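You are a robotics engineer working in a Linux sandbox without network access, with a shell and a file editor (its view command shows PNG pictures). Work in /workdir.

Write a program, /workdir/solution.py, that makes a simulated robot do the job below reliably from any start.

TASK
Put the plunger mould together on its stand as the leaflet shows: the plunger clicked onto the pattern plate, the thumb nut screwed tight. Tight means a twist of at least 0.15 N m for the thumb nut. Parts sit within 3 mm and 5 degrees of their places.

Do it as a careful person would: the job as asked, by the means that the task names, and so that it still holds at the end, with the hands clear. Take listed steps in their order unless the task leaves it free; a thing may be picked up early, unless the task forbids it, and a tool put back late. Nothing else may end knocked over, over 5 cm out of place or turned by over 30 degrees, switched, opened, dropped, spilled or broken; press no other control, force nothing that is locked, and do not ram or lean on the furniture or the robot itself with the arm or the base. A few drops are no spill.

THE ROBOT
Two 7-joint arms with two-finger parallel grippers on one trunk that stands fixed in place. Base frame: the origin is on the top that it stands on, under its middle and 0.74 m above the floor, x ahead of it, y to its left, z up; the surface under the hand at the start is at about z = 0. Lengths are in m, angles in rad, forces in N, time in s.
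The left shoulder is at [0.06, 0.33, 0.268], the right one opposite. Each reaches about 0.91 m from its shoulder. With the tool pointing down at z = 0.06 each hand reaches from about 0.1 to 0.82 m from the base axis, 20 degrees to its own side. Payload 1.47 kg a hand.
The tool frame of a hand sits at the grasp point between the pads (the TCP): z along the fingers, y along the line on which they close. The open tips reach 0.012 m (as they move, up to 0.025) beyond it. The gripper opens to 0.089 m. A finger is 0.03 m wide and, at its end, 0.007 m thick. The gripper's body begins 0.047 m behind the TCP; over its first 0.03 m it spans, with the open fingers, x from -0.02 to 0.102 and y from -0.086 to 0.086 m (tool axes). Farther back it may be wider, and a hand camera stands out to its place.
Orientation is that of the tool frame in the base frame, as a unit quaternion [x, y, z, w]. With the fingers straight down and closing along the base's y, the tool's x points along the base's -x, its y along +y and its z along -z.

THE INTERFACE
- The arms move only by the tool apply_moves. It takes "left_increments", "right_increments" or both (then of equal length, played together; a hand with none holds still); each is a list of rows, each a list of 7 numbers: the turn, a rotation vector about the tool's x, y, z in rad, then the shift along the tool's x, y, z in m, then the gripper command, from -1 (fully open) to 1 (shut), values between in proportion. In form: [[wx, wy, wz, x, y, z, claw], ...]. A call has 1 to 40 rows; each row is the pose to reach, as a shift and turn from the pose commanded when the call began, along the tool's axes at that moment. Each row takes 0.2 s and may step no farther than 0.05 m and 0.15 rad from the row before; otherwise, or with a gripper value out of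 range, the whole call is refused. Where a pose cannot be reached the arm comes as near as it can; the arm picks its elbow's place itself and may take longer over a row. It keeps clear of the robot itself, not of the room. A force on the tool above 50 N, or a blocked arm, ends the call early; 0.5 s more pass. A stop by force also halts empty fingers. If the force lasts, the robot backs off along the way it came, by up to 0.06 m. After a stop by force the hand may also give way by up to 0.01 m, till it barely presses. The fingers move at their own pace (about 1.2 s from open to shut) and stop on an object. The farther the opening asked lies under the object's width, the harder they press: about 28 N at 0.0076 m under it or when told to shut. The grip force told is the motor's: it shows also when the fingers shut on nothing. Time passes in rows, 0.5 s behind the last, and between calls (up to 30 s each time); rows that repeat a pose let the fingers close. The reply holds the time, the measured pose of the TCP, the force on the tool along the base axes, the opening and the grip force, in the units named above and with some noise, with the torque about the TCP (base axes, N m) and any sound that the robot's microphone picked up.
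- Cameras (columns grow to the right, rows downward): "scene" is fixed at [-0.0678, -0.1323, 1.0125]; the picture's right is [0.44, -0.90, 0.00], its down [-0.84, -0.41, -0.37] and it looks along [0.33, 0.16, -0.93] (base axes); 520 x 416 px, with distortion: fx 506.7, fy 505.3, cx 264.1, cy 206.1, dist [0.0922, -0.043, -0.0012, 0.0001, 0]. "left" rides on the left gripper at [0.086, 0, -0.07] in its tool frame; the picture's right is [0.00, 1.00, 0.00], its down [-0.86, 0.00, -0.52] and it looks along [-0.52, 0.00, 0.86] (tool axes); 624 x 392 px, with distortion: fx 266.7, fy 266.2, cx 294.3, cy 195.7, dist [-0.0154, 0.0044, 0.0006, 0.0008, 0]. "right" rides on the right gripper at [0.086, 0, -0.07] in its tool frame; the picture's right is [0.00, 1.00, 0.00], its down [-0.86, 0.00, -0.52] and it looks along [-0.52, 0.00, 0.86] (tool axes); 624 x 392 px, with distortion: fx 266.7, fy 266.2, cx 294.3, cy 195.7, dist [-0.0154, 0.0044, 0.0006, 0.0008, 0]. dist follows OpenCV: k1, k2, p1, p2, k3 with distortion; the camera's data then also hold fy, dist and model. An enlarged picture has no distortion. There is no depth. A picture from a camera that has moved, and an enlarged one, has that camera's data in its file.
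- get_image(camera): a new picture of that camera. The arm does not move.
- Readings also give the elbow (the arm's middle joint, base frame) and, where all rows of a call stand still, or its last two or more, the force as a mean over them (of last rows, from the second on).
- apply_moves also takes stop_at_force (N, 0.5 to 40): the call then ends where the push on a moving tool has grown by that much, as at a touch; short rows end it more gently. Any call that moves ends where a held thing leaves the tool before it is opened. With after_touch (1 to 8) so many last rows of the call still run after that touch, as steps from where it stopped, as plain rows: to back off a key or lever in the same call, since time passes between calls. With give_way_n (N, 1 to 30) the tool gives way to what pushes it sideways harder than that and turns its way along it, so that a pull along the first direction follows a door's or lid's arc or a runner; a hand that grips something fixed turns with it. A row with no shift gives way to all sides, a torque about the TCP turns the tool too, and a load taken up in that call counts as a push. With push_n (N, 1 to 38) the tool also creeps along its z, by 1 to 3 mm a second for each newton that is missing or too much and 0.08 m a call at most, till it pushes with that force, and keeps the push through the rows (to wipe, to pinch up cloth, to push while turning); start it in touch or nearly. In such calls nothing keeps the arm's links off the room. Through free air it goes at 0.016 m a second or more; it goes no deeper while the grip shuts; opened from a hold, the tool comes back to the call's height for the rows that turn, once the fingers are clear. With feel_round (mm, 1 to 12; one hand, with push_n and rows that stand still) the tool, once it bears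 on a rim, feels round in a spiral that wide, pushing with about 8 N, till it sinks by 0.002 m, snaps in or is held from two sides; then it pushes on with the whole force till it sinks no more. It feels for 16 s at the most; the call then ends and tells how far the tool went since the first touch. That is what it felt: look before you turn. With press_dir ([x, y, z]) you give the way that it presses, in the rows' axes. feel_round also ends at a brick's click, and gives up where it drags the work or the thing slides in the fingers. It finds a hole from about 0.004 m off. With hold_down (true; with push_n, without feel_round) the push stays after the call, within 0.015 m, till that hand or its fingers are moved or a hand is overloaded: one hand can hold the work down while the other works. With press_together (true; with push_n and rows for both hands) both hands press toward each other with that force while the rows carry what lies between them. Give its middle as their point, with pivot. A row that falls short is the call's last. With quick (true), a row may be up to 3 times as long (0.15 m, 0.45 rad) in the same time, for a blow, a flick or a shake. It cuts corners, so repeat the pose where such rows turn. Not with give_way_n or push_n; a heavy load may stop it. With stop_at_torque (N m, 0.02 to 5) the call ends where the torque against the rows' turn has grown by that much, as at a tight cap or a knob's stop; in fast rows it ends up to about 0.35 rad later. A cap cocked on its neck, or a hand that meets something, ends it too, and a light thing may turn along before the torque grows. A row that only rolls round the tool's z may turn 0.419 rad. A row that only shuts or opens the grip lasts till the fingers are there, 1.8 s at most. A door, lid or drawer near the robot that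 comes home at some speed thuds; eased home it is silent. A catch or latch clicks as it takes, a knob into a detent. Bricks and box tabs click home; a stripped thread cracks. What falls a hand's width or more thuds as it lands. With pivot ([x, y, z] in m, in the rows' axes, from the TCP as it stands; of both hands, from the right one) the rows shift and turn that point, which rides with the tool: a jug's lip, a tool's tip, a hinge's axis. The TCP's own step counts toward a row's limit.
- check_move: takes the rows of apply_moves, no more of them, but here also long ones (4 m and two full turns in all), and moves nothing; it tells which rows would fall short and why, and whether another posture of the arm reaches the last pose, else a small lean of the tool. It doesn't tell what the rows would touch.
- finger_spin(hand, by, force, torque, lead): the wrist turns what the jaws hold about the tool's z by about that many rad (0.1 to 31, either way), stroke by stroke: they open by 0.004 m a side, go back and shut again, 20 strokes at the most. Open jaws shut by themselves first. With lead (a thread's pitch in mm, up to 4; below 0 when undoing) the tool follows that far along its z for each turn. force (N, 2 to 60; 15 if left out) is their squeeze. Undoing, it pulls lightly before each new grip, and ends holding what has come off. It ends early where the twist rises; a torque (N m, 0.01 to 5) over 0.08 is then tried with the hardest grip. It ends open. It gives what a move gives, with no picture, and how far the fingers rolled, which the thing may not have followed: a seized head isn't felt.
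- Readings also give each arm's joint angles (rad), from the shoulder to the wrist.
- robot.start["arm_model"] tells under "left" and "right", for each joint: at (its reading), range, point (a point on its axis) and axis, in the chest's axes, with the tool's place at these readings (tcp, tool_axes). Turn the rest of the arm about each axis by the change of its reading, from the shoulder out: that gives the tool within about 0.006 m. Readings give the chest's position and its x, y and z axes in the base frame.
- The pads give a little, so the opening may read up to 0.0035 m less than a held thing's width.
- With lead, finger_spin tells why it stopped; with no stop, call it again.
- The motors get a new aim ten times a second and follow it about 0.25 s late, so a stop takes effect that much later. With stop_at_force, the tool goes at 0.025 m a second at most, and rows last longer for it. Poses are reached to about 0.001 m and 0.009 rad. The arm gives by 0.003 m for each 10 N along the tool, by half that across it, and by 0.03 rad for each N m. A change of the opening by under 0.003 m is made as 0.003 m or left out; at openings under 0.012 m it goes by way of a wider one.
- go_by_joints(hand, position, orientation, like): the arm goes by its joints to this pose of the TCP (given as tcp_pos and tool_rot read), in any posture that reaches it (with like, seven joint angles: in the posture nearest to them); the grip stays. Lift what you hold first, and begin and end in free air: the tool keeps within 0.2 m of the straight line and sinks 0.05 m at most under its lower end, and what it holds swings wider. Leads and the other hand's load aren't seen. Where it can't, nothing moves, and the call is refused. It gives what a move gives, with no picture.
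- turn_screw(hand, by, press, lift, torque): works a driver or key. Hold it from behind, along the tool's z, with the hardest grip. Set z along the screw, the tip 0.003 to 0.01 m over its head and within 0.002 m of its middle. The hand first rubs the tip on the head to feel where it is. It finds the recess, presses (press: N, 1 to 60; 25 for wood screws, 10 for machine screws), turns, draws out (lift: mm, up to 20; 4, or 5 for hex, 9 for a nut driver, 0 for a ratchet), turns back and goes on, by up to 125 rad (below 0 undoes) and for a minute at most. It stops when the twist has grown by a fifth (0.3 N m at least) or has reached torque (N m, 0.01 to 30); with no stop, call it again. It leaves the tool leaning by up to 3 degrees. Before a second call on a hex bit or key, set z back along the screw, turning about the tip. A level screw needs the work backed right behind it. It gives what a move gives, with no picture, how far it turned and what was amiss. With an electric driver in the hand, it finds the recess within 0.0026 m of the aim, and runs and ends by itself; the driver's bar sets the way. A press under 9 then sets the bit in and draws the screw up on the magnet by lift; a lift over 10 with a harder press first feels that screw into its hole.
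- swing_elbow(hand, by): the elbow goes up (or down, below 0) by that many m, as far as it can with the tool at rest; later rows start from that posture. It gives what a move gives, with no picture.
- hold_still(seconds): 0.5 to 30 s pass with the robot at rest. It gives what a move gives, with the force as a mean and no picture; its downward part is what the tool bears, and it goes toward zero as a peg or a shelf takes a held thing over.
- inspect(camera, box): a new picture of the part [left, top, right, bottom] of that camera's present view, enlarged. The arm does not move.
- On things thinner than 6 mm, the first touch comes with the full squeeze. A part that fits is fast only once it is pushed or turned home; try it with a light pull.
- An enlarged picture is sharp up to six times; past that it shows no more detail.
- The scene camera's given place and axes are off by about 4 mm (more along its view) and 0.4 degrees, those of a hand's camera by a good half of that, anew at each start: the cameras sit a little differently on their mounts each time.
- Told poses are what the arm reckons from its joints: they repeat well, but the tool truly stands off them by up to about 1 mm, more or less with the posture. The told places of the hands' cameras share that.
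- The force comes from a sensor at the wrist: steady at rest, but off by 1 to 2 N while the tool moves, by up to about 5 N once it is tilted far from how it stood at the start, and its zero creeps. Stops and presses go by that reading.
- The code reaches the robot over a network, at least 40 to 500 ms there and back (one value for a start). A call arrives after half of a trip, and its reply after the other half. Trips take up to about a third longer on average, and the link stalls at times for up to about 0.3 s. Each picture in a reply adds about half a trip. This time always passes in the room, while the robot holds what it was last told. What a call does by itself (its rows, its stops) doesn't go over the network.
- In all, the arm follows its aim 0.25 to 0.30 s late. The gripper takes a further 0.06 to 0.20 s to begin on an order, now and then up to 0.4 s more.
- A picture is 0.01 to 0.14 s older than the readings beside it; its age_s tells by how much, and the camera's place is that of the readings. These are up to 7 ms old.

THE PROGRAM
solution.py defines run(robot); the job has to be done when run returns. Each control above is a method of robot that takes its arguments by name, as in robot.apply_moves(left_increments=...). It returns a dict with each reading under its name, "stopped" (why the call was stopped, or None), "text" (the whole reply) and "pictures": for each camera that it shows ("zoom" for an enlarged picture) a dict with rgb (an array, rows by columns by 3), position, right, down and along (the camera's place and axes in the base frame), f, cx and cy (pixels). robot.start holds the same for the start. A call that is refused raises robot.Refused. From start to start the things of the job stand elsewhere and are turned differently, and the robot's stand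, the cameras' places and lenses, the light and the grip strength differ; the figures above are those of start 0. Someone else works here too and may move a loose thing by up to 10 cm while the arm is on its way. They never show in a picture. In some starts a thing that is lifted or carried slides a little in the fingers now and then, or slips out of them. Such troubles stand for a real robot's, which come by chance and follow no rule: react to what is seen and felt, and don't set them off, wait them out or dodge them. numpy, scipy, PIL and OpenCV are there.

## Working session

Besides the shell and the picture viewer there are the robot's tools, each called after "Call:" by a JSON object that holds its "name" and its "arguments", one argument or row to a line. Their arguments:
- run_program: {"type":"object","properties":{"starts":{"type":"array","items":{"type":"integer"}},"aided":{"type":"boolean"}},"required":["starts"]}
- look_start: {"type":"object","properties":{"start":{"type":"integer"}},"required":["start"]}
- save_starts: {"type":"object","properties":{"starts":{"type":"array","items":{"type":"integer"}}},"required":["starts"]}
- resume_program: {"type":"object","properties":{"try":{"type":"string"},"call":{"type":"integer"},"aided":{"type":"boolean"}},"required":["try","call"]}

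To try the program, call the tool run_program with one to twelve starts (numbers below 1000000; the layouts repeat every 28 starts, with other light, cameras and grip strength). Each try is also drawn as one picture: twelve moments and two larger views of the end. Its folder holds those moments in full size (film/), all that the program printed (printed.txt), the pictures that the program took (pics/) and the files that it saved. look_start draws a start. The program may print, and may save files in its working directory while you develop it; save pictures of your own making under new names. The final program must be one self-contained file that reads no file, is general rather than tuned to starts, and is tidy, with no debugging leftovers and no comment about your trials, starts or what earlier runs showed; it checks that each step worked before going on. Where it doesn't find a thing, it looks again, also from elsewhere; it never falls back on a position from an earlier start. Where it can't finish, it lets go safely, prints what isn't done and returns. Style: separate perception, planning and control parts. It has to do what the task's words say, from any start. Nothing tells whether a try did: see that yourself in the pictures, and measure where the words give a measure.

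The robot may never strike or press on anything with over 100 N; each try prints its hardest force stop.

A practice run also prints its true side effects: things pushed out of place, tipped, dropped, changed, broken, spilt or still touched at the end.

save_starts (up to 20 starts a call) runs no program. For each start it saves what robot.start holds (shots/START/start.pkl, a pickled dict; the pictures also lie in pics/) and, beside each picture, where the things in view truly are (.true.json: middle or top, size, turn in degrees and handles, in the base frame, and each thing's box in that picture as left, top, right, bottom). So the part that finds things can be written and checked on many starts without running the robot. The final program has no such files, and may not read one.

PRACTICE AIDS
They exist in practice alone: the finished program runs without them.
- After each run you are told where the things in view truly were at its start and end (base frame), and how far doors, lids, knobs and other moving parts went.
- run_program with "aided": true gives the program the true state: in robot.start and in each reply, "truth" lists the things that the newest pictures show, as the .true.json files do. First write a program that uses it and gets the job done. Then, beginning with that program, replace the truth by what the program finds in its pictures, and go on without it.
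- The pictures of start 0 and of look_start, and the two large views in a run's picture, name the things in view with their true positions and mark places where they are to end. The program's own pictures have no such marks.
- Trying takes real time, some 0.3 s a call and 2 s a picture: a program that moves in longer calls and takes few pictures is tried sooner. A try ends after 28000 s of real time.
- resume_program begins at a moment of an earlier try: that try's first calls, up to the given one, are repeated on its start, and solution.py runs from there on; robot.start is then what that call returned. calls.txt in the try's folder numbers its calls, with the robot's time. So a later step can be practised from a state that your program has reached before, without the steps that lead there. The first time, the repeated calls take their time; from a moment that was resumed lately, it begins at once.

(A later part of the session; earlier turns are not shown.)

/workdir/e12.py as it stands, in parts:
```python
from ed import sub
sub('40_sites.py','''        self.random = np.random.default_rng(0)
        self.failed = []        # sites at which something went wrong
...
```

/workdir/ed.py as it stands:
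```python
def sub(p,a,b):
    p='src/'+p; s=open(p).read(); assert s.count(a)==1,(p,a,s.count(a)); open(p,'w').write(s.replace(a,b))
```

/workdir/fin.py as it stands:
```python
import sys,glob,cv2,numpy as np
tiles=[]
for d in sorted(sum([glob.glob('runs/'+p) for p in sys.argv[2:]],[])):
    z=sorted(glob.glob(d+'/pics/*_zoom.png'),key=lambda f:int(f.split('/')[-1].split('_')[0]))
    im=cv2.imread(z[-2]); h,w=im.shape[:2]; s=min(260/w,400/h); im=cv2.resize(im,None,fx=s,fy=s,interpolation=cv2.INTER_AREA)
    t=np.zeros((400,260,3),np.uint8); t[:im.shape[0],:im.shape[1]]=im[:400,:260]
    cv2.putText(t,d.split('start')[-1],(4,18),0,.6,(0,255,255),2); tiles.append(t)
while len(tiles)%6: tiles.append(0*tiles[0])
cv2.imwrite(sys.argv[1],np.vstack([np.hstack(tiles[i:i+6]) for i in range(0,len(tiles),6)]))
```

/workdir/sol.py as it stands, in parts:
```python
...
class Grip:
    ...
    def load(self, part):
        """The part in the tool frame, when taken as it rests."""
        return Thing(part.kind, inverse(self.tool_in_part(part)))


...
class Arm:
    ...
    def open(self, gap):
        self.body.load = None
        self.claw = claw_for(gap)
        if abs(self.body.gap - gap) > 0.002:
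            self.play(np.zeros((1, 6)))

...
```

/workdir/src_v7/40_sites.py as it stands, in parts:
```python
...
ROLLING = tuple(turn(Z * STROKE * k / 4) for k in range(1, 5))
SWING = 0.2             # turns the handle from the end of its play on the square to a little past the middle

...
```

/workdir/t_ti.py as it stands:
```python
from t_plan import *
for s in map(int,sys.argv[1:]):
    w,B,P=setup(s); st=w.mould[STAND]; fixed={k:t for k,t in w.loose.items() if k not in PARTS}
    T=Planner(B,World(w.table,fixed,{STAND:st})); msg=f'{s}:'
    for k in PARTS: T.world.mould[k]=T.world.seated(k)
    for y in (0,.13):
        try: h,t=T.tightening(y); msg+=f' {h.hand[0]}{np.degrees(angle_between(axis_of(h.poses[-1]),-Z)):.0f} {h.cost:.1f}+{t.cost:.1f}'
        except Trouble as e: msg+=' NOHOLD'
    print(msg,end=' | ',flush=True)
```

```bash
cd /workdir && python - <<'E'
from ed import sub
sub('40_sites.py', "SWING = 0.2             #", "SWING = 0.235           #")
E
python build.py final; export OMP_NUM_THREADS=1 OPENBLAS_NUM_THREADS=1; (timeout 560 python t_ti.py $(seq 0 2 27) > o1.txt 2>&1 &) ; timeout 560 python t_ti.py $(seq 1 2 27) > o2.txt 2>&1; sleep 15; cat o1.txt; echo; cat o2.txt; diff solution.py final_v7.py
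```

```text
0: r75 0.8+0.7 r75 0.8+0.4 | 2: r75 0.9+0.6 r75 0.8+0.6 | 4: r75 0.7+0.6 r75 0.7+0.9 | 6: r75 1.2+0.6 r60 1.2+1.0 | 8: l75 0.8+0.5 r75 0.7+0.6 | 10: r75 0.8+1.2 r75 0.8+1.2 | 12: l75 1.1+1.5 l75 1.1+1.5 | 14: l75 0.8+1.3 l75 0.7+1.3 | 16: r75 1.1+0.6 r75 1.1+0.4 | 18: l75 0.7+0.4 l75 0.8+0.4 | 20: r75 0.7+0.4 r75 0.6+0.4 | 22: l75 0.8+2.4 l75 0.6+2.4 | 24: l75 0.8+0.4 r75 0.7+0.5 | 26: l75 0.8+1.1 l75 0.9+1.1 | 
1: l75 0.8+1.2 l75 0.9+1.3 | 3: l75 1.1+0.6 l75 0.7+0.6 | 5: r75 0.7+1.2 r75 0.7+1.0 | 7: l75 0.8+0.4 l75 0.8+0.4 | 9: NOHOLD NOHOLD | 11: l75 0.9+1.4 l75 0.7+1.4 | 13: r75 1.1+0.5 l75 1.1+0.5 | 15: r75 0.4+1.0 r75 0.4+0.9 | 17: l75 0.4+1.3 l75 0.6+2.9 | 19: r75 1.0+2.5 r75 1.0+2.5 | 21: r75 1.0+2.5 r75 1.0+2.5 | 23: l75 0.7+1.1 r75 0.9+1.1 | 25: NOHOLD l90 3.5+2.5 | 27: r75 1.0+0.6 r75 1.0+0.6 | 1294c1294
< SWING = 0.235           # turns the handle from the end of its play on the square to a little past the middle
---
> SWING = 0.2             # turns the handle from the end of its play on the square to a little past the middle
```

Call:
{"name": "run_program", "arguments": {
  "starts": [233,249,245,243,241,246,227,229,230,236,238,250]
}}

```text
start 233: the program ran to its end; ended at 977 s after 565 calls; force stops 0; side effects: none; picture: runs/058_start233/film.png
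truly, at the start (base frame, m): mould stand middle [0.176, 0.276, 0.026], turned 60.0 degrees; pattern plate middle [0.286, 0.366, 0.01], turned -121.0 degrees; mould barrel middle [0.414, 0.184, 0.037], turned 97.0 degrees; coil spring middle [0.165, -0.04, 0.023], turned 121.0 degrees; spring collar middle [0.048, 0.078, 0.005], turned 113.0 degrees; cross handle middle [0.287, 0.196, 0.007], turned -81.0 degrees; plunger middle [0.42, 0.401, 0.014], turned 67.0 degrees; thumb nut middle [0.164, 0.074, 0.01], turned 136.0 degrees; leaflet middle [0.56, 0.073, 0.133], turned -142.0 degrees; peg block middle [0.226, 0.113, 0.014], turned -135.0 degrees
truly, at the end (base frame, m): mould stand middle [0.207, 0.259, 0.026], turned 60.0 degrees; mould barrel middle [0.206, 0.26, 0.051], turned -62.0 degrees; spring collar middle [0.207, 0.26, 0.138], turned 15.0 degrees; cross handle middle [0.206, 0.26, 0.151], turned 97.0 degrees; thumb nut middle [0.206, 0.26, 0.167], turned -169.0 degrees; leaflet middle [0.56, 0.073, 0.133], turned -142.0 degrees; peg block middle [0.226, 0.113, 0.014], turned -135.0 degrees
A step went wrong: the spring slipped out of the fingers.
The mould is put together and the thumb nut is tight.

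start 249: the program ran to its end; ended at 817 s after 546 calls; force stops 0; side effects: none; picture: runs/058_start249/film.png
truly, at the start (base frame, m): mould stand middle [0.137, 0.152, 0.026], turned 101.0 degrees; pattern plate middle [0.058, 0.067, 0.01], turned 30.0 degrees; mould barrel middle [0.109, -0.058, 0.037], turned 46.0 degrees; coil spring middle [0.301, -0.091, 0.023], turned 28.0 degrees; spring collar middle [0.401, -0.272, 0.005], turned -83.0 degrees; cross handle middle [0.23, -0.261, 0.007], turned -10.0 degrees; plunger middle [0.281, -0.188, 0.014], turned -77.0 degrees; thumb nut middle [0.194, -0.038, 0.01], turned -131.0 degrees; leaflet middle [0.453, 0.046, 0.133], turned -44.0 degrees; peg block middle [0.344, -0.069, 0.014], turned -30.0 degrees; sealed corn starch tub middle [0.778, -0.142, 0.064], turned -45.0 degrees
truly, at the end (base frame, m): mould stand middle [0.137, 0.152, 0.026], turned 101.0 degrees; mould barrel middle [0.137, 0.151, 0.051], turned 31.0 degrees; coil spring middle [0.137, 0.151, 0.111], turned -121.0 degrees; spring collar middle [0.137, 0.151, 0.138], turned 7.0 degrees; cross handle middle [0.137, 0.151, 0.151], turned 1.0 degrees; plunger middle [0.137, 0.151, 0.115], turned 1.0 degrees; thumb nut middle [0.137, 0.151, 0.167], turned 125.0 degrees; leaflet middle [0.453, 0.046, 0.133], turned -44.0 degrees; peg block middle [0.344, -0.069, 0.014], turned -30.0 degrees
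A step went wrong: the fingers missed the handle.
The mould is put together and the thumb nut is tight.

start 245: the program ran to its end; ended at 1118 s after 677 calls; force stops 0; side effects: none; picture: runs/058_start245/film.png
truly, at the start (base frame, m): mould stand middle [0.216, 0.36, 0.026], turned 90.0 degrees; pattern plate middle [0.228, 0.456, 0.01], turned 173.0 degrees; mould barrel middle [0.04, 0.227, 0.037], turned 175.0 degrees; coil spring middle [0.315, 0.351, 0.023], turned 157.0 degrees; spring collar middle [0.058, -0.082, 0.005], turned 16.0 degrees; cross handle middle [0.256, -0.052, 0.007], turned 20.0 degrees; plunger middle [0.068, 0.549, 0.014], turned 147.0 degrees; thumb nut middle [0.257, 0.259, 0.01], turned 45.0 degrees; leaflet middle [0.511, 0.235, 0.133], turned -89.0 degrees; peg block middle [0.23, 0.09, 0.014], turned -90.0 degrees; sealed corn starch tub middle [0.55, -0.25, 0.064], turned -90.0 degrees
truly, at the end (base frame, m): mould stand middle [0.252, 0.36, 0.026], turned 91.0 degrees; mould barrel middle [0.252, 0.36, 0.051], turned -78.0 degrees; coil spring middle [0.251, 0.36, 0.111], turned 174.0 degrees; spring collar middle [0.252, 0.36, 0.138], turned 64.0 degrees; cross handle middle [0.251, 0.359, 0.151], turned -75.0 degrees; thumb nut middle [0.251, 0.359, 0.167], turned -22.0 degrees; leaflet middle [0.511, 0.235, 0.133], turned -89.0 degrees; peg block middle [0.23, 0.09, 0.014], turned -90.0 degrees
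A step went wrong: the thumb nut slipped out of the fingers.
A step went wrong: the thumb nut slipped out of the fingers.
The mould is put together and the thumb nut is tight.

start 243: the program ran to its end; ended at 860 s after 540 calls; force stops 0; side effects: none; picture: runs/058_start243/film.png
truly, at the start (base frame, m): mould stand middle [0.221, 0.26, 0.026], turned 14.0 degrees; pattern plate middle [0.281, 0.389, 0.01], turned -143.0 degrees; mould barrel middle [0.43, 0.2, 0.037], turned -6.0 degrees; coil spring middle [0.071, 0.231, 0.023], turned -157.0 degrees; spring collar middle [0.333, 0.221, 0.005], turned 80.0 degrees; cross handle middle [0.352, 0.288, 0.007], turned -26.0 degrees; plunger middle [0.433, 0.449, 0.014], turned 24.0 degrees; thumb nut middle [0.183, 0.022, 0.01], turned -5.0 degrees; leaflet middle [0.545, 0.013, 0.133], turned -130.0 degrees; peg block middle [0.226, 0.113, 0.014], turned -135.0 degrees
truly, at the end (base frame, m): mould stand middle [0.221, 0.261, 0.026], turned 14.0 degrees; mould barrel middle [0.22, 0.261, 0.051], turned 170.0 degrees; coil spring middle [0.22, 0.261, 0.111], turned 33.0 degrees; spring collar middle [0.22, 0.261, 0.138], turned 90.0 degrees; cross handle middle [0.219, 0.261, 0.151], turned 119.0 degrees; plunger middle [0.22, 0.26, 0.115], turned -152.0 degrees; thumb nut middle [0.22, 0.26, 0.167], turned -27.0 degrees; leaflet middle [0.545, 0.013, 0.133], turned -130.0 degrees; peg block middle [0.226, 0.113, 0.014], turned -135.0 degrees
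A step went wrong: the fingers missed the pattern plate.
The mould is put together and the thumb nut is tight.

start 241: the program ran to its end; ended at 907 s after 545 calls; force stops 0; side effects: none; picture: runs/058_start241/film.png
truly, at the start (base frame, m): mould stand middle [0.148, 0.102, 0.026], turned 108.0 degrees; pattern plate middle [0.336, 0.153, 0.01], turned -119.0 degrees; mould barrel middle [0.329, -0.13, 0.037], turned -133.0 degrees; coil spring middle [0.331, -0.233, 0.023], turned 116.0 degrees; spring collar middle [0.176, -0.184, 0.005], turned -103.0 degrees; cross handle middle [0.377, -0.439, 0.007], turned 159.0 degrees; plunger middle [0.094, -0.103, 0.014], turned 36.0 degrees; thumb nut middle [0.224, -0.151, 0.01], turned -168.0 degrees; leaflet middle [0.612, -0.227, 0.133], turned -105.0 degrees; peg block middle [0.33, -0.31, 0.014], turned -90.0 degrees; sealed corn starch tub middle [0.65, -0.65, 0.064], turned -90.0 degrees
truly, at the end (base frame, m): mould stand middle [0.148, 0.102, 0.026], turned 108.0 degrees; mould barrel middle [0.149, 0.101, 0.051], turned -135.0 degrees; coil spring middle [0.149, 0.102, 0.111], turned 176.0 degrees; spring collar middle [0.149, 0.102, 0.138], turned 178.0 degrees; cross handle middle [0.149, 0.101, 0.151], turned -176.0 degrees; plunger middle [0.149, 0.101, 0.115], turned 93.0 degrees; thumb nut middle [0.149, 0.101, 0.167], turned -130.0 degrees; leaflet middle [0.612, -0.227, 0.133], turned -105.0 degrees; peg block middle [0.33, -0.31, 0.014], turned -90.0 degrees; sealed corn starch tub middle [0.65, -0.65, 0.064], turned -90.0 degrees
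A step went wrong: the fingers missed the collar.
The mould is put together and the thumb nut is tight.

start 246: the program ran to its end; ended at 822 s after 499 calls; force stops 0; side effects: none; picture: runs/058_start246/film.png
truly, at the start (base frame, m): mould stand middle [0.138, -0.182, 0.026], turned 150.0 degrees; pattern plate middle [0.377, -0.023, 0.01], turned -56.0 degrees; mould barrel middle [0.27, 0.113, 0.037], turned -4.0 degrees; coil spring middle [0.328, -0.509, 0.023], turned 18.0 degrees; spring collar middle [0.377, -0.23, 0.005], turned -116.0 degrees; cross handle middle [0.17, -0.353, 0.007], turned 103.0 degrees; plunger middle [0.254, -0.168, 0.014], turned 68.0 degrees; thumb nut middle [0.31, -0.076, 0.01], turned -64.0 degrees; leaflet middle [0.615, -0.268, 0.133], turned -101.0 degrees; peg block middle [0.33, -0.31, 0.014], turned -90.0 degrees; sealed corn starch tub middle [0.65, -0.65, 0.064], turned -90.0 degrees
truly, at the end (base frame, m): mould stand middle [0.137, -0.182, 0.026], turned 150.0 degrees; pattern plate middle [0.136, -0.183, 0.058], turned -101.0 degrees; mould barrel middle [0.136, -0.183, 0.051], turned 87.0 degrees; coil spring middle [0.136, -0.182, 0.111], turned 153.0 degrees; spring collar middle [0.136, -0.182, 0.138], turned -174.0 degrees; cross handle middle [0.136, -0.184, 0.151], turned -165.0 degrees; plunger middle [0.136, -0.183, 0.115], turned 104.0 degrees; thumb nut middle [0.136, -0.183, 0.167], turned -74.0 degrees; leaflet middle [0.615, -0.268, 0.133], turned -101.0 degrees; peg block middle [0.33, -0.31, 0.014], turned -90.0 degrees; sealed corn starch tub middle [0.65, -0.65, 0.064], turned -90.0 degrees
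The mould is put together and the thumb nut is tight.

start 227: the program ran to its end; ended at 951 s after 608 calls; force stops 0; side effects: none; picture: runs/058_start227/film.png
truly, at the start (base frame, m): mould stand middle [0.095, 0.065, 0.026], turned -49.0 degrees; pattern plate middle [0.465, 0.365, 0.01], turned 132.0 degrees; mould barrel middle [0.399, 0.276, 0.037], turned -113.0 degrees; coil spring middle [0.267, 0.164, 0.008], turned -62.0 degrees; spring collar middle [0.483, 0.232, 0.005], turned 24.0 degrees; cross handle middle [0.317, 0.231, 0.007], turned -57.0 degrees; plunger middle [0.278, 0.38, 0.014], turned -80.0 degrees; thumb nut middle [0.157, 0.328, 0.01], turned -155.0 degrees; leaflet middle [0.553, 0.088, 0.133], turned -131.0 degrees; peg block middle [0.212, 0.155, 0.014], turned -155.0 degrees
truly, at the end (base frame, m): mould stand middle [0.095, 0.065, 0.026], turned -49.0 degrees; mould barrel middle [0.094, 0.065, 0.051], turned 69.0 degrees; coil spring middle [0.094, 0.065, 0.111], turned -154.0 degrees; spring collar middle [0.094, 0.065, 0.138], turned -95.0 degrees; cross handle middle [0.095, 0.064, 0.151], turned -171.0 degrees; thumb nut middle [0.094, 0.064, 0.167], turned 52.0 degrees; peg block middle [0.212, 0.155, 0.014], turned -156.0 degrees
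A step went wrong: the fingers missed the thumb nut.
The mould is put together and the thumb nut is tight.

start 229: the program ran to its end; ended at 804 s after 519 calls; force stops 0; side effects: none; picture: runs/058_start229/film.png
truly, at the start (base frame, m): mould stand middle [0.272, -0.215, 0.026], turned 93.0 degrees; pattern plate middle [0.184, 0.014, 0.01], turned 106.0 degrees; mould barrel middle [0.423, -0.059, 0.037], turned -30.0 degrees; coil spring middle [0.135, -0.251, 0.023], turned -47.0 degrees; spring collar middle [0.176, -0.199, 0.005], turned 113.0 degrees; cross handle middle [0.312, -0.442, 0.007], turned 44.0 degrees; plunger middle [0.217, -0.083, 0.014], turned -117.0 degrees; thumb nut middle [0.229, -0.134, 0.01], turned -80.0 degrees; leaflet middle [0.627, -0.129, 0.133], turned -99.0 degrees; peg block middle [0.33, -0.31, 0.014], turned -90.0 degrees
truly, at the end (base frame, m): mould stand middle [0.272, -0.215, 0.026], turned 93.0 degrees; pattern plate middle [0.273, -0.214, 0.058], turned 10.0 degrees; mould barrel middle [0.273, -0.215, 0.051], turned 91.0 degrees; coil spring middle [0.273, -0.215, 0.111], turned -63.0 degrees; spring collar middle [0.272, -0.214, 0.138], turned 174.0 degrees; cross handle middle [0.273, -0.214, 0.151], turned -60.0 degrees; plunger middle [0.273, -0.214, 0.115], turned 120.0 degrees; thumb nut middle [0.273, -0.214, 0.167], turned -97.0 degrees; peg block middle [0.33, -0.31, 0.014], turned -90.0 degrees; leaflet middle [0.627, -0.129, 0.133], turned -99.0 degrees
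The mould is put together and the thumb nut is tight.

start 230: the program ran to its end; ended at 1021 s after 530 calls; force stops 0; side effects: none; picture: runs/058_start230/film.png
truly, at the start (base frame, m): mould stand middle [0.394, 0.277, 0.026], turned 135.0 degrees; pattern plate middle [0.262, 0.194, 0.01], turned -164.0 degrees; mould barrel middle [0.55, 0.399, 0.037], turned 16.0 degrees; coil spring middle [0.18, 0.046, 0.023], turned -44.0 degrees; spring collar middle [0.231, 0.271, 0.005], turned -77.0 degrees; cross handle middle [0.113, 0.108, 0.007], turned -158.0 degrees; plunger middle [0.403, 0.448, 0.014], turned 81.0 degrees; leaflet middle [0.534, 0.007, 0.133], turned -149.0 degrees; peg block middle [0.226, 0.113, 0.014], turned -135.0 degrees
truly, at the end (base frame, m): mould stand middle [0.39, 0.275, 0.026], turned 136.0 degrees; mould barrel middle [0.389, 0.275, 0.051], turned 84.0 degrees; spring collar middle [0.389, 0.275, 0.138], turned -106.0 degrees; cross handle middle [0.388, 0.275, 0.151], turned 25.0 degrees; plunger middle [0.389, 0.275, 0.115], turned -157.0 degrees; thumb nut middle [0.388, 0.275, 0.167], turned -134.0 degrees; leaflet middle [0.534, 0.007, 0.133], turned -149.0 degrees; peg block middle [0.226, 0.113, 0.014], turned -135.0 degrees
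The mould is put together and the thumb nut is tight.

start 236: the program ran to its end; ended at 773 s after 463 calls; force stops 0; side effects: none; picture: runs/058_start236/film.png
truly, at the start (base frame, m): mould stand middle [0.238, -0.23, 0.026], turned 99.0 degrees; pattern plate middle [0.242, 0.034, 0.01], turned -90.0 degrees; mould barrel middle [0.35, 0.221, 0.037], turned 115.0 degrees; coil spring middle [0.18, 0.144, 0.023], turned -117.0 degrees; spring collar middle [0.225, 0.093, 0.005], turned -9.0 degrees; cross handle middle [0.364, -0.264, 0.007], turned -54.0 degrees; plunger middle [0.237, 0.27, 0.014], turned 90.0 degrees; thumb nut middle [0.243, -0.038, 0.01], turned -168.0 degrees; leaflet middle [0.56, -0.107, 0.133], turned -78.0 degrees; peg block middle [0.28, -0.11, 0.014], turned -90.0 degrees
truly, at the end (base frame, m): mould stand middle [0.238, -0.23, 0.026], turned 99.0 degrees; pattern plate middle [0.237, -0.229, 0.058], turned 37.0 degrees; mould barrel middle [0.237, -0.229, 0.051], turned 146.0 degrees; coil spring middle [0.238, -0.229, 0.111], turned -148.0 degrees; spring collar middle [0.237, -0.229, 0.138], turned -55.0 degrees; cross handle middle [0.236, -0.229, 0.151], turned -122.0 degrees; plunger middle [0.237, -0.229, 0.115], turned -123.0 degrees; thumb nut middle [0.237, -0.229, 0.167], turned -84.0 degrees; leaflet middle [0.56, -0.107, 0.133], turned -78.0 degrees; peg block middle [0.28, -0.11, 0.014], turned -90.0 degrees
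The mould is put together and the thumb nut is tight.

start 238: the program ran to its end; ended at 912 s after 580 calls; force stops 0; side effects: none; picture: runs/058_start238/film.png
truly, at the start (base frame, m): mould stand middle [0.197, -0.134, 0.026], turned -24.0 degrees; pattern plate middle [0.383, -0.02, 0.01], turned 132.0 degrees; mould barrel middle [0.203, 0.139, 0.037], turned 17.0 degrees; coil spring middle [0.405, -0.307, 0.023], turned 28.0 degrees; spring collar middle [0.301, -0.227, 0.005], turned -36.0 degrees; cross handle middle [0.197, -0.361, 0.007], turned 83.0 degrees; plunger middle [0.408, -0.186, 0.014], turned -123.0 degrees; leaflet middle [0.615, -0.133, 0.133], turned -90.0 degrees; peg block middle [0.33, -0.31, 0.014], turned -90.0 degrees
truly, at the end (base frame, m): mould stand middle [0.197, -0.134, 0.026], turned -24.0 degrees; mould barrel middle [0.196, -0.135, 0.051], turned 80.0 degrees; spring collar middle [0.196, -0.134, 0.138], turned 40.0 degrees; cross handle middle [0.196, -0.135, 0.151], turned 27.0 degrees; plunger middle [0.196, -0.134, 0.115], turned -154.0 degrees; thumb nut middle [0.196, -0.134, 0.167], turned -81.0 degrees; leaflet middle [0.615, -0.133, 0.133], turned -90.0 degrees; peg block middle [0.33, -0.31, 0.014], turned -90.0 degrees
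A step went wrong: the pattern plate slipped out of the fingers.
A step went wrong: the plunger slipped out of the fingers.
The mould is put together and the thumb nut is tight.

start 250: the program ran to its end; ended at 785 s after 512 calls; force stops 0; side effects: none; picture: runs/058_start250/film.png
truly, at the start (base frame, m): mould stand middle [0.192, -0.12, 0.026], turned 149.0 degrees; pattern plate middle [0.327, -0.055, 0.01], turned 172.0 degrees; mould barrel middle [0.312, -0.166, 0.037], turned -10.0 degrees; coil spring middle [0.103, -0.105, 0.023], turned 120.0 degrees; spring collar middle [0.209, -0.346, 0.005], turned 65.0 degrees; cross handle middle [0.341, -0.348, 0.007], turned 136.0 degrees; plunger middle [0.23, 0.095, 0.014], turned -51.0 degrees; thumb nut middle [0.378, -0.248, 0.01], turned -142.0 degrees; leaflet middle [0.568, -0.145, 0.133], turned -106.0 degrees; sealed corn starch tub middle [0.6, -0.6, 0.064], turned -90.0 degrees; peg block middle [0.28, -0.26, 0.014], turned -90.0 degrees
truly, at the end (base frame, m): mould stand middle [0.192, -0.12, 0.026], turned 149.0 degrees; pattern plate middle [0.193, -0.121, 0.058], turned 105.0 degrees; mould barrel middle [0.192, -0.121, 0.051], turned -85.0 degrees; coil spring middle [0.192, -0.121, 0.111], turned 74.0 degrees; spring collar middle [0.192, -0.121, 0.138], turned 33.0 degrees; cross handle middle [0.193, -0.122, 0.151], turned 24.0 degrees; thumb nut middle [0.193, -0.121, 0.167], turned 59.0 degrees; leaflet middle [0.568, -0.145, 0.133], turned -106.0 degrees; sealed corn starch tub middle [0.6, -0.6, 0.064], turned -90.0 degrees; peg block middle [0.28, -0.26, 0.014], turned -90.0 degrees
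A step went wrong: the fingers missed the plunger.
The mould is put together and the thumb nut is tight.
```

```bash
cd /workdir; ls; wc -l solution.py; python fin.py v/f58.png "058_*"; ls -la v/f58.png
```

```text
build.py
calib.py
col.py
dev.py
e1.py
e10.py
e11.py
e12.py
e2.py
e3.py
e4.py
e5.py
e6.py
e7.py
e8.py
e9.py
ed.py
exp.py
fin.py
final_v5.py
final_v7.py
h2.py
hooks.py
lg.sh
lib0.py
meas.py
mont.py
o1.txt
o2.txt
ov.py
pics
probe.py
probe2.py
q1.py
q10.py
q2.py
q3.py
q3_24.pkl
q3_25.pkl
q4.py
q5.py
q6.py
q7.py
q8.py
q9.py
rec.py
runs
shape.py
shots
sol.py
sol_old.py
solution.py
spr.pkl
springs.pkl
springs2.pkl
src
src_v1
src_v2
src_v3
src_v4
src_v5
src_v7
st.py
start0
stress.py
sv
t_b.py
t_bias.py
t_d.py
t_d2.py
t_dbg.py
t_f2.py
t_fal.py
t_fing.py
t_fit.py
t_kin.py
t_mc.py
t_mv.py
t_mv2.py
t_ov.py
t_ov2.py
t_plan.py
t_pos.py
t_probe.py
t_probe2.py
t_spr.py
t_spr2.py
t_spr3.py
t_spring.py
t_st.py
t_stock.py
t_sv.py
t_ti.py
t_turn.py
t_wall.py
t_why.py
t_why2.py
t_x.py
top.py
tw.py
v
worlds.pkl
wrapit.py
x_bare.py
xh.py
yaw.py
2598 solution.py
-rw-r--r-- 1 agent agent 768790 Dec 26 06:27 v/f58.png
```

View /workdir/v/f58.png

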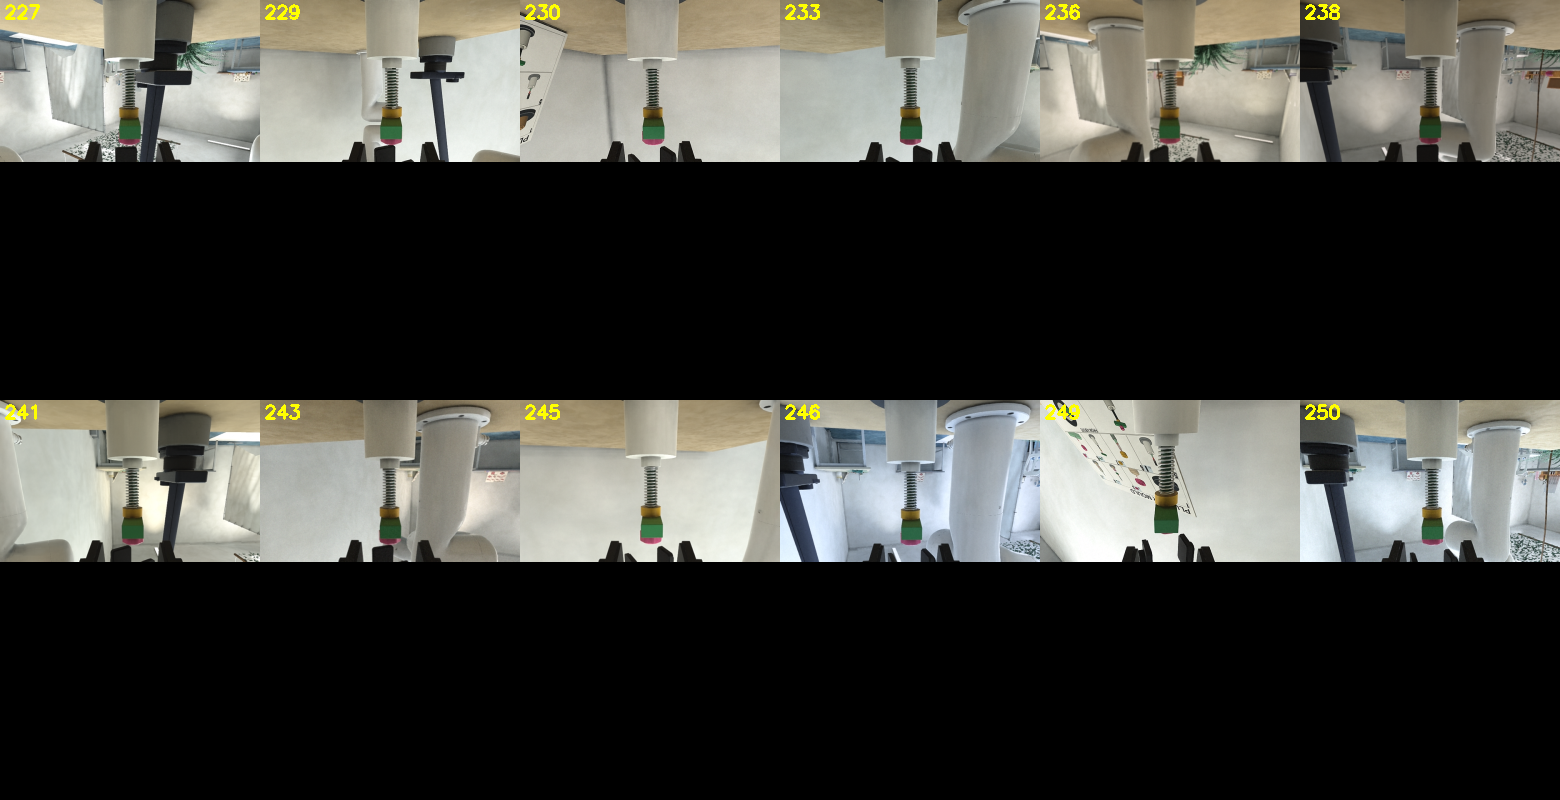

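```bash
cd /workdir; cat fin.py; d=$(ls -d runs/058_*249*); echo $d; ls $d; ls $d/pics | tail -20; cat $d/printed.txt; tail -30 $d/calls.txt | cut -c1-200
```

```text
import sys,glob,cv2,numpy as np
tiles=[]
for d in sorted(sum([glob.glob('runs/'+p) for p in sys.argv[2:]],[])):
    z=sorted(glob.glob(d+'/pics/*_zoom.png'),key=lambda f:int(f.split('/')[-1].split('_')[0]))
    im=cv2.imread(z[-2]); h,w=im.shape[:2]; s=min(260/w,400/h); im=cv2.resize(im,None,fx=s,fy=s,interpolation=cv2.INTER_AREA)
    t=np.zeros((400,260,3),np.uint8); t[:im.shape[0],:im.shape[1]]=im[:400,:260]
    cv2.putText(t,d.split('start')[-1],(4,18),0,.6,(0,255,255),2); tiles.append(t)
while len(tiles)%6: tiles.append(0*tiles[0])
cv2.imwrite(sys.argv[1],np.vstack([np.hstack(tiles[i:i+6]) for i in range(0,len(tiles),6)]))
runs/058_start249
calls.txt
film
film.png
pics
printed.txt
solution.py
339_zoom.json
339_zoom.png
340_zoom.json
340_zoom.png
341_zoom.json
341_zoom.png
354_zoom.json
354_zoom.png
357_zoom.json
357_zoom.png
358_zoom.json
358_zoom.png
363_zoom.json
363_zoom.png
369_zoom.json
369_zoom.png
583_zoom.json
583_zoom.png
584_zoom.json
584_zoom.png
A step went wrong: the fingers missed the handle.
The mould is put together and the thumb nut is tight.
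517 778.7 s apply_moves
518 779.5 s apply_moves
519 780.3 s apply_moves
520 781.2 s apply_moves
521 782.0 s apply_moves
522 782.8 s apply_moves
523 783.6 s apply_moves
524 784.5 s apply_moves
525 785.3 s apply_moves
526 786.1 s apply_moves
527 787.3 s apply_moves
528 789.2 s apply_moves
529 790.4 s apply_moves
530 791.4 s apply_moves
531 792.5 s apply_moves
532 793.5 s hold_still
533 793.6 s inspect
534 795.5 s inspect
535 797.0 s go_by_joints
536 798.7 s go_by_joints
537 800.1 s go_by_joints
538 801.8 s go_by_joints
539 803.3 s go_by_joints
540 804.9 s apply_moves
541 807.0 s go_by_joints
542 808.4 s go_by_joints
543 810.0 s go_by_joints
544 812.4 s go_by_joints
545 814.8 s go_by_joints
546 817.2 s apply_moves
```

```bash
cd /workdir; d=runs/058_start249; python - <<'E'
import cv2,numpy as np,json
d='runs/058_start249/pics/'
t=[]
for n in ['363','369','583','584']:
    im=cv2.imread(d+n+'_zoom.png'); print(n,im.shape, json.load(open(d+n+'_zoom.json')))
    s=700/im.shape[1]; im=cv2.resize(im,None,fx=s,fy=s); c=np.zeros((520,700,3),np.uint8); c[:min(520,im.shape[0])]=im[:520,:700]; cv2.putText(c,n,(4,20),0,.7,(0,255,255),2); t.append(c)
cv2.imwrite('v/c249.png',np.vstack([np.hstack(t[:2]),np.hstack(t[2:])]))
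E
ls $d/film
```

```text
363 (388, 624, 3) {'position': [-0.0415, 0.1424, 0.0714], 'right': [-0.0443, 0.999, 0.0004], 'down': [-0.515, -0.0232, 0.8569], 'along': [0.856, 0.0377, 0.5155], 'f': 412.4, 'cx': 298.8, 'cy': 306.9, 'age_s': 0.087}
369 (388, 624, 3) {'position': [0.1148, 0.0736, 0.3169], 'right': [-0.9665, 0.2564, 0.0027], 'down': [0.221, 0.8273, 0.5164], 'along': [0.1302, 0.4997, -0.8563], 'f': 1323.3, 'cx': 338.2, 'cy': 267.5, 'age_s': 0.069}
583 (388, 624, 3) {'position': [-0.0398, 0.145, 0.0709], 'right': [-0.0344, 0.9995, 0.003], 'down': [-0.5168, -0.0203, 0.8559], 'along': [0.8555, 0.028, 0.5172], 'f': 422.6, 'cx': 300.0, 'cy': 314.5, 'age_s': 0.09}
584 (388, 624, 3) {'position': [-0.0398, 0.145, 0.0709], 'right': [-0.0344, 0.9995, 0.0029], 'down': [-0.5167, -0.0202, 0.8559], 'along': [0.8555, 0.0281, 0.5171], 'f': 1324.7, 'cx': 306.2, 'cy': 257.5, 'age_s': 0.084}
00_0s.png
01_41s.png
02_81s.png
03_104s.png
04_150s.png
05_190s.png
06_272s.png
07_336s.png
08_467s.png
09_578s.png
10_750s.png
11_817s.png
```

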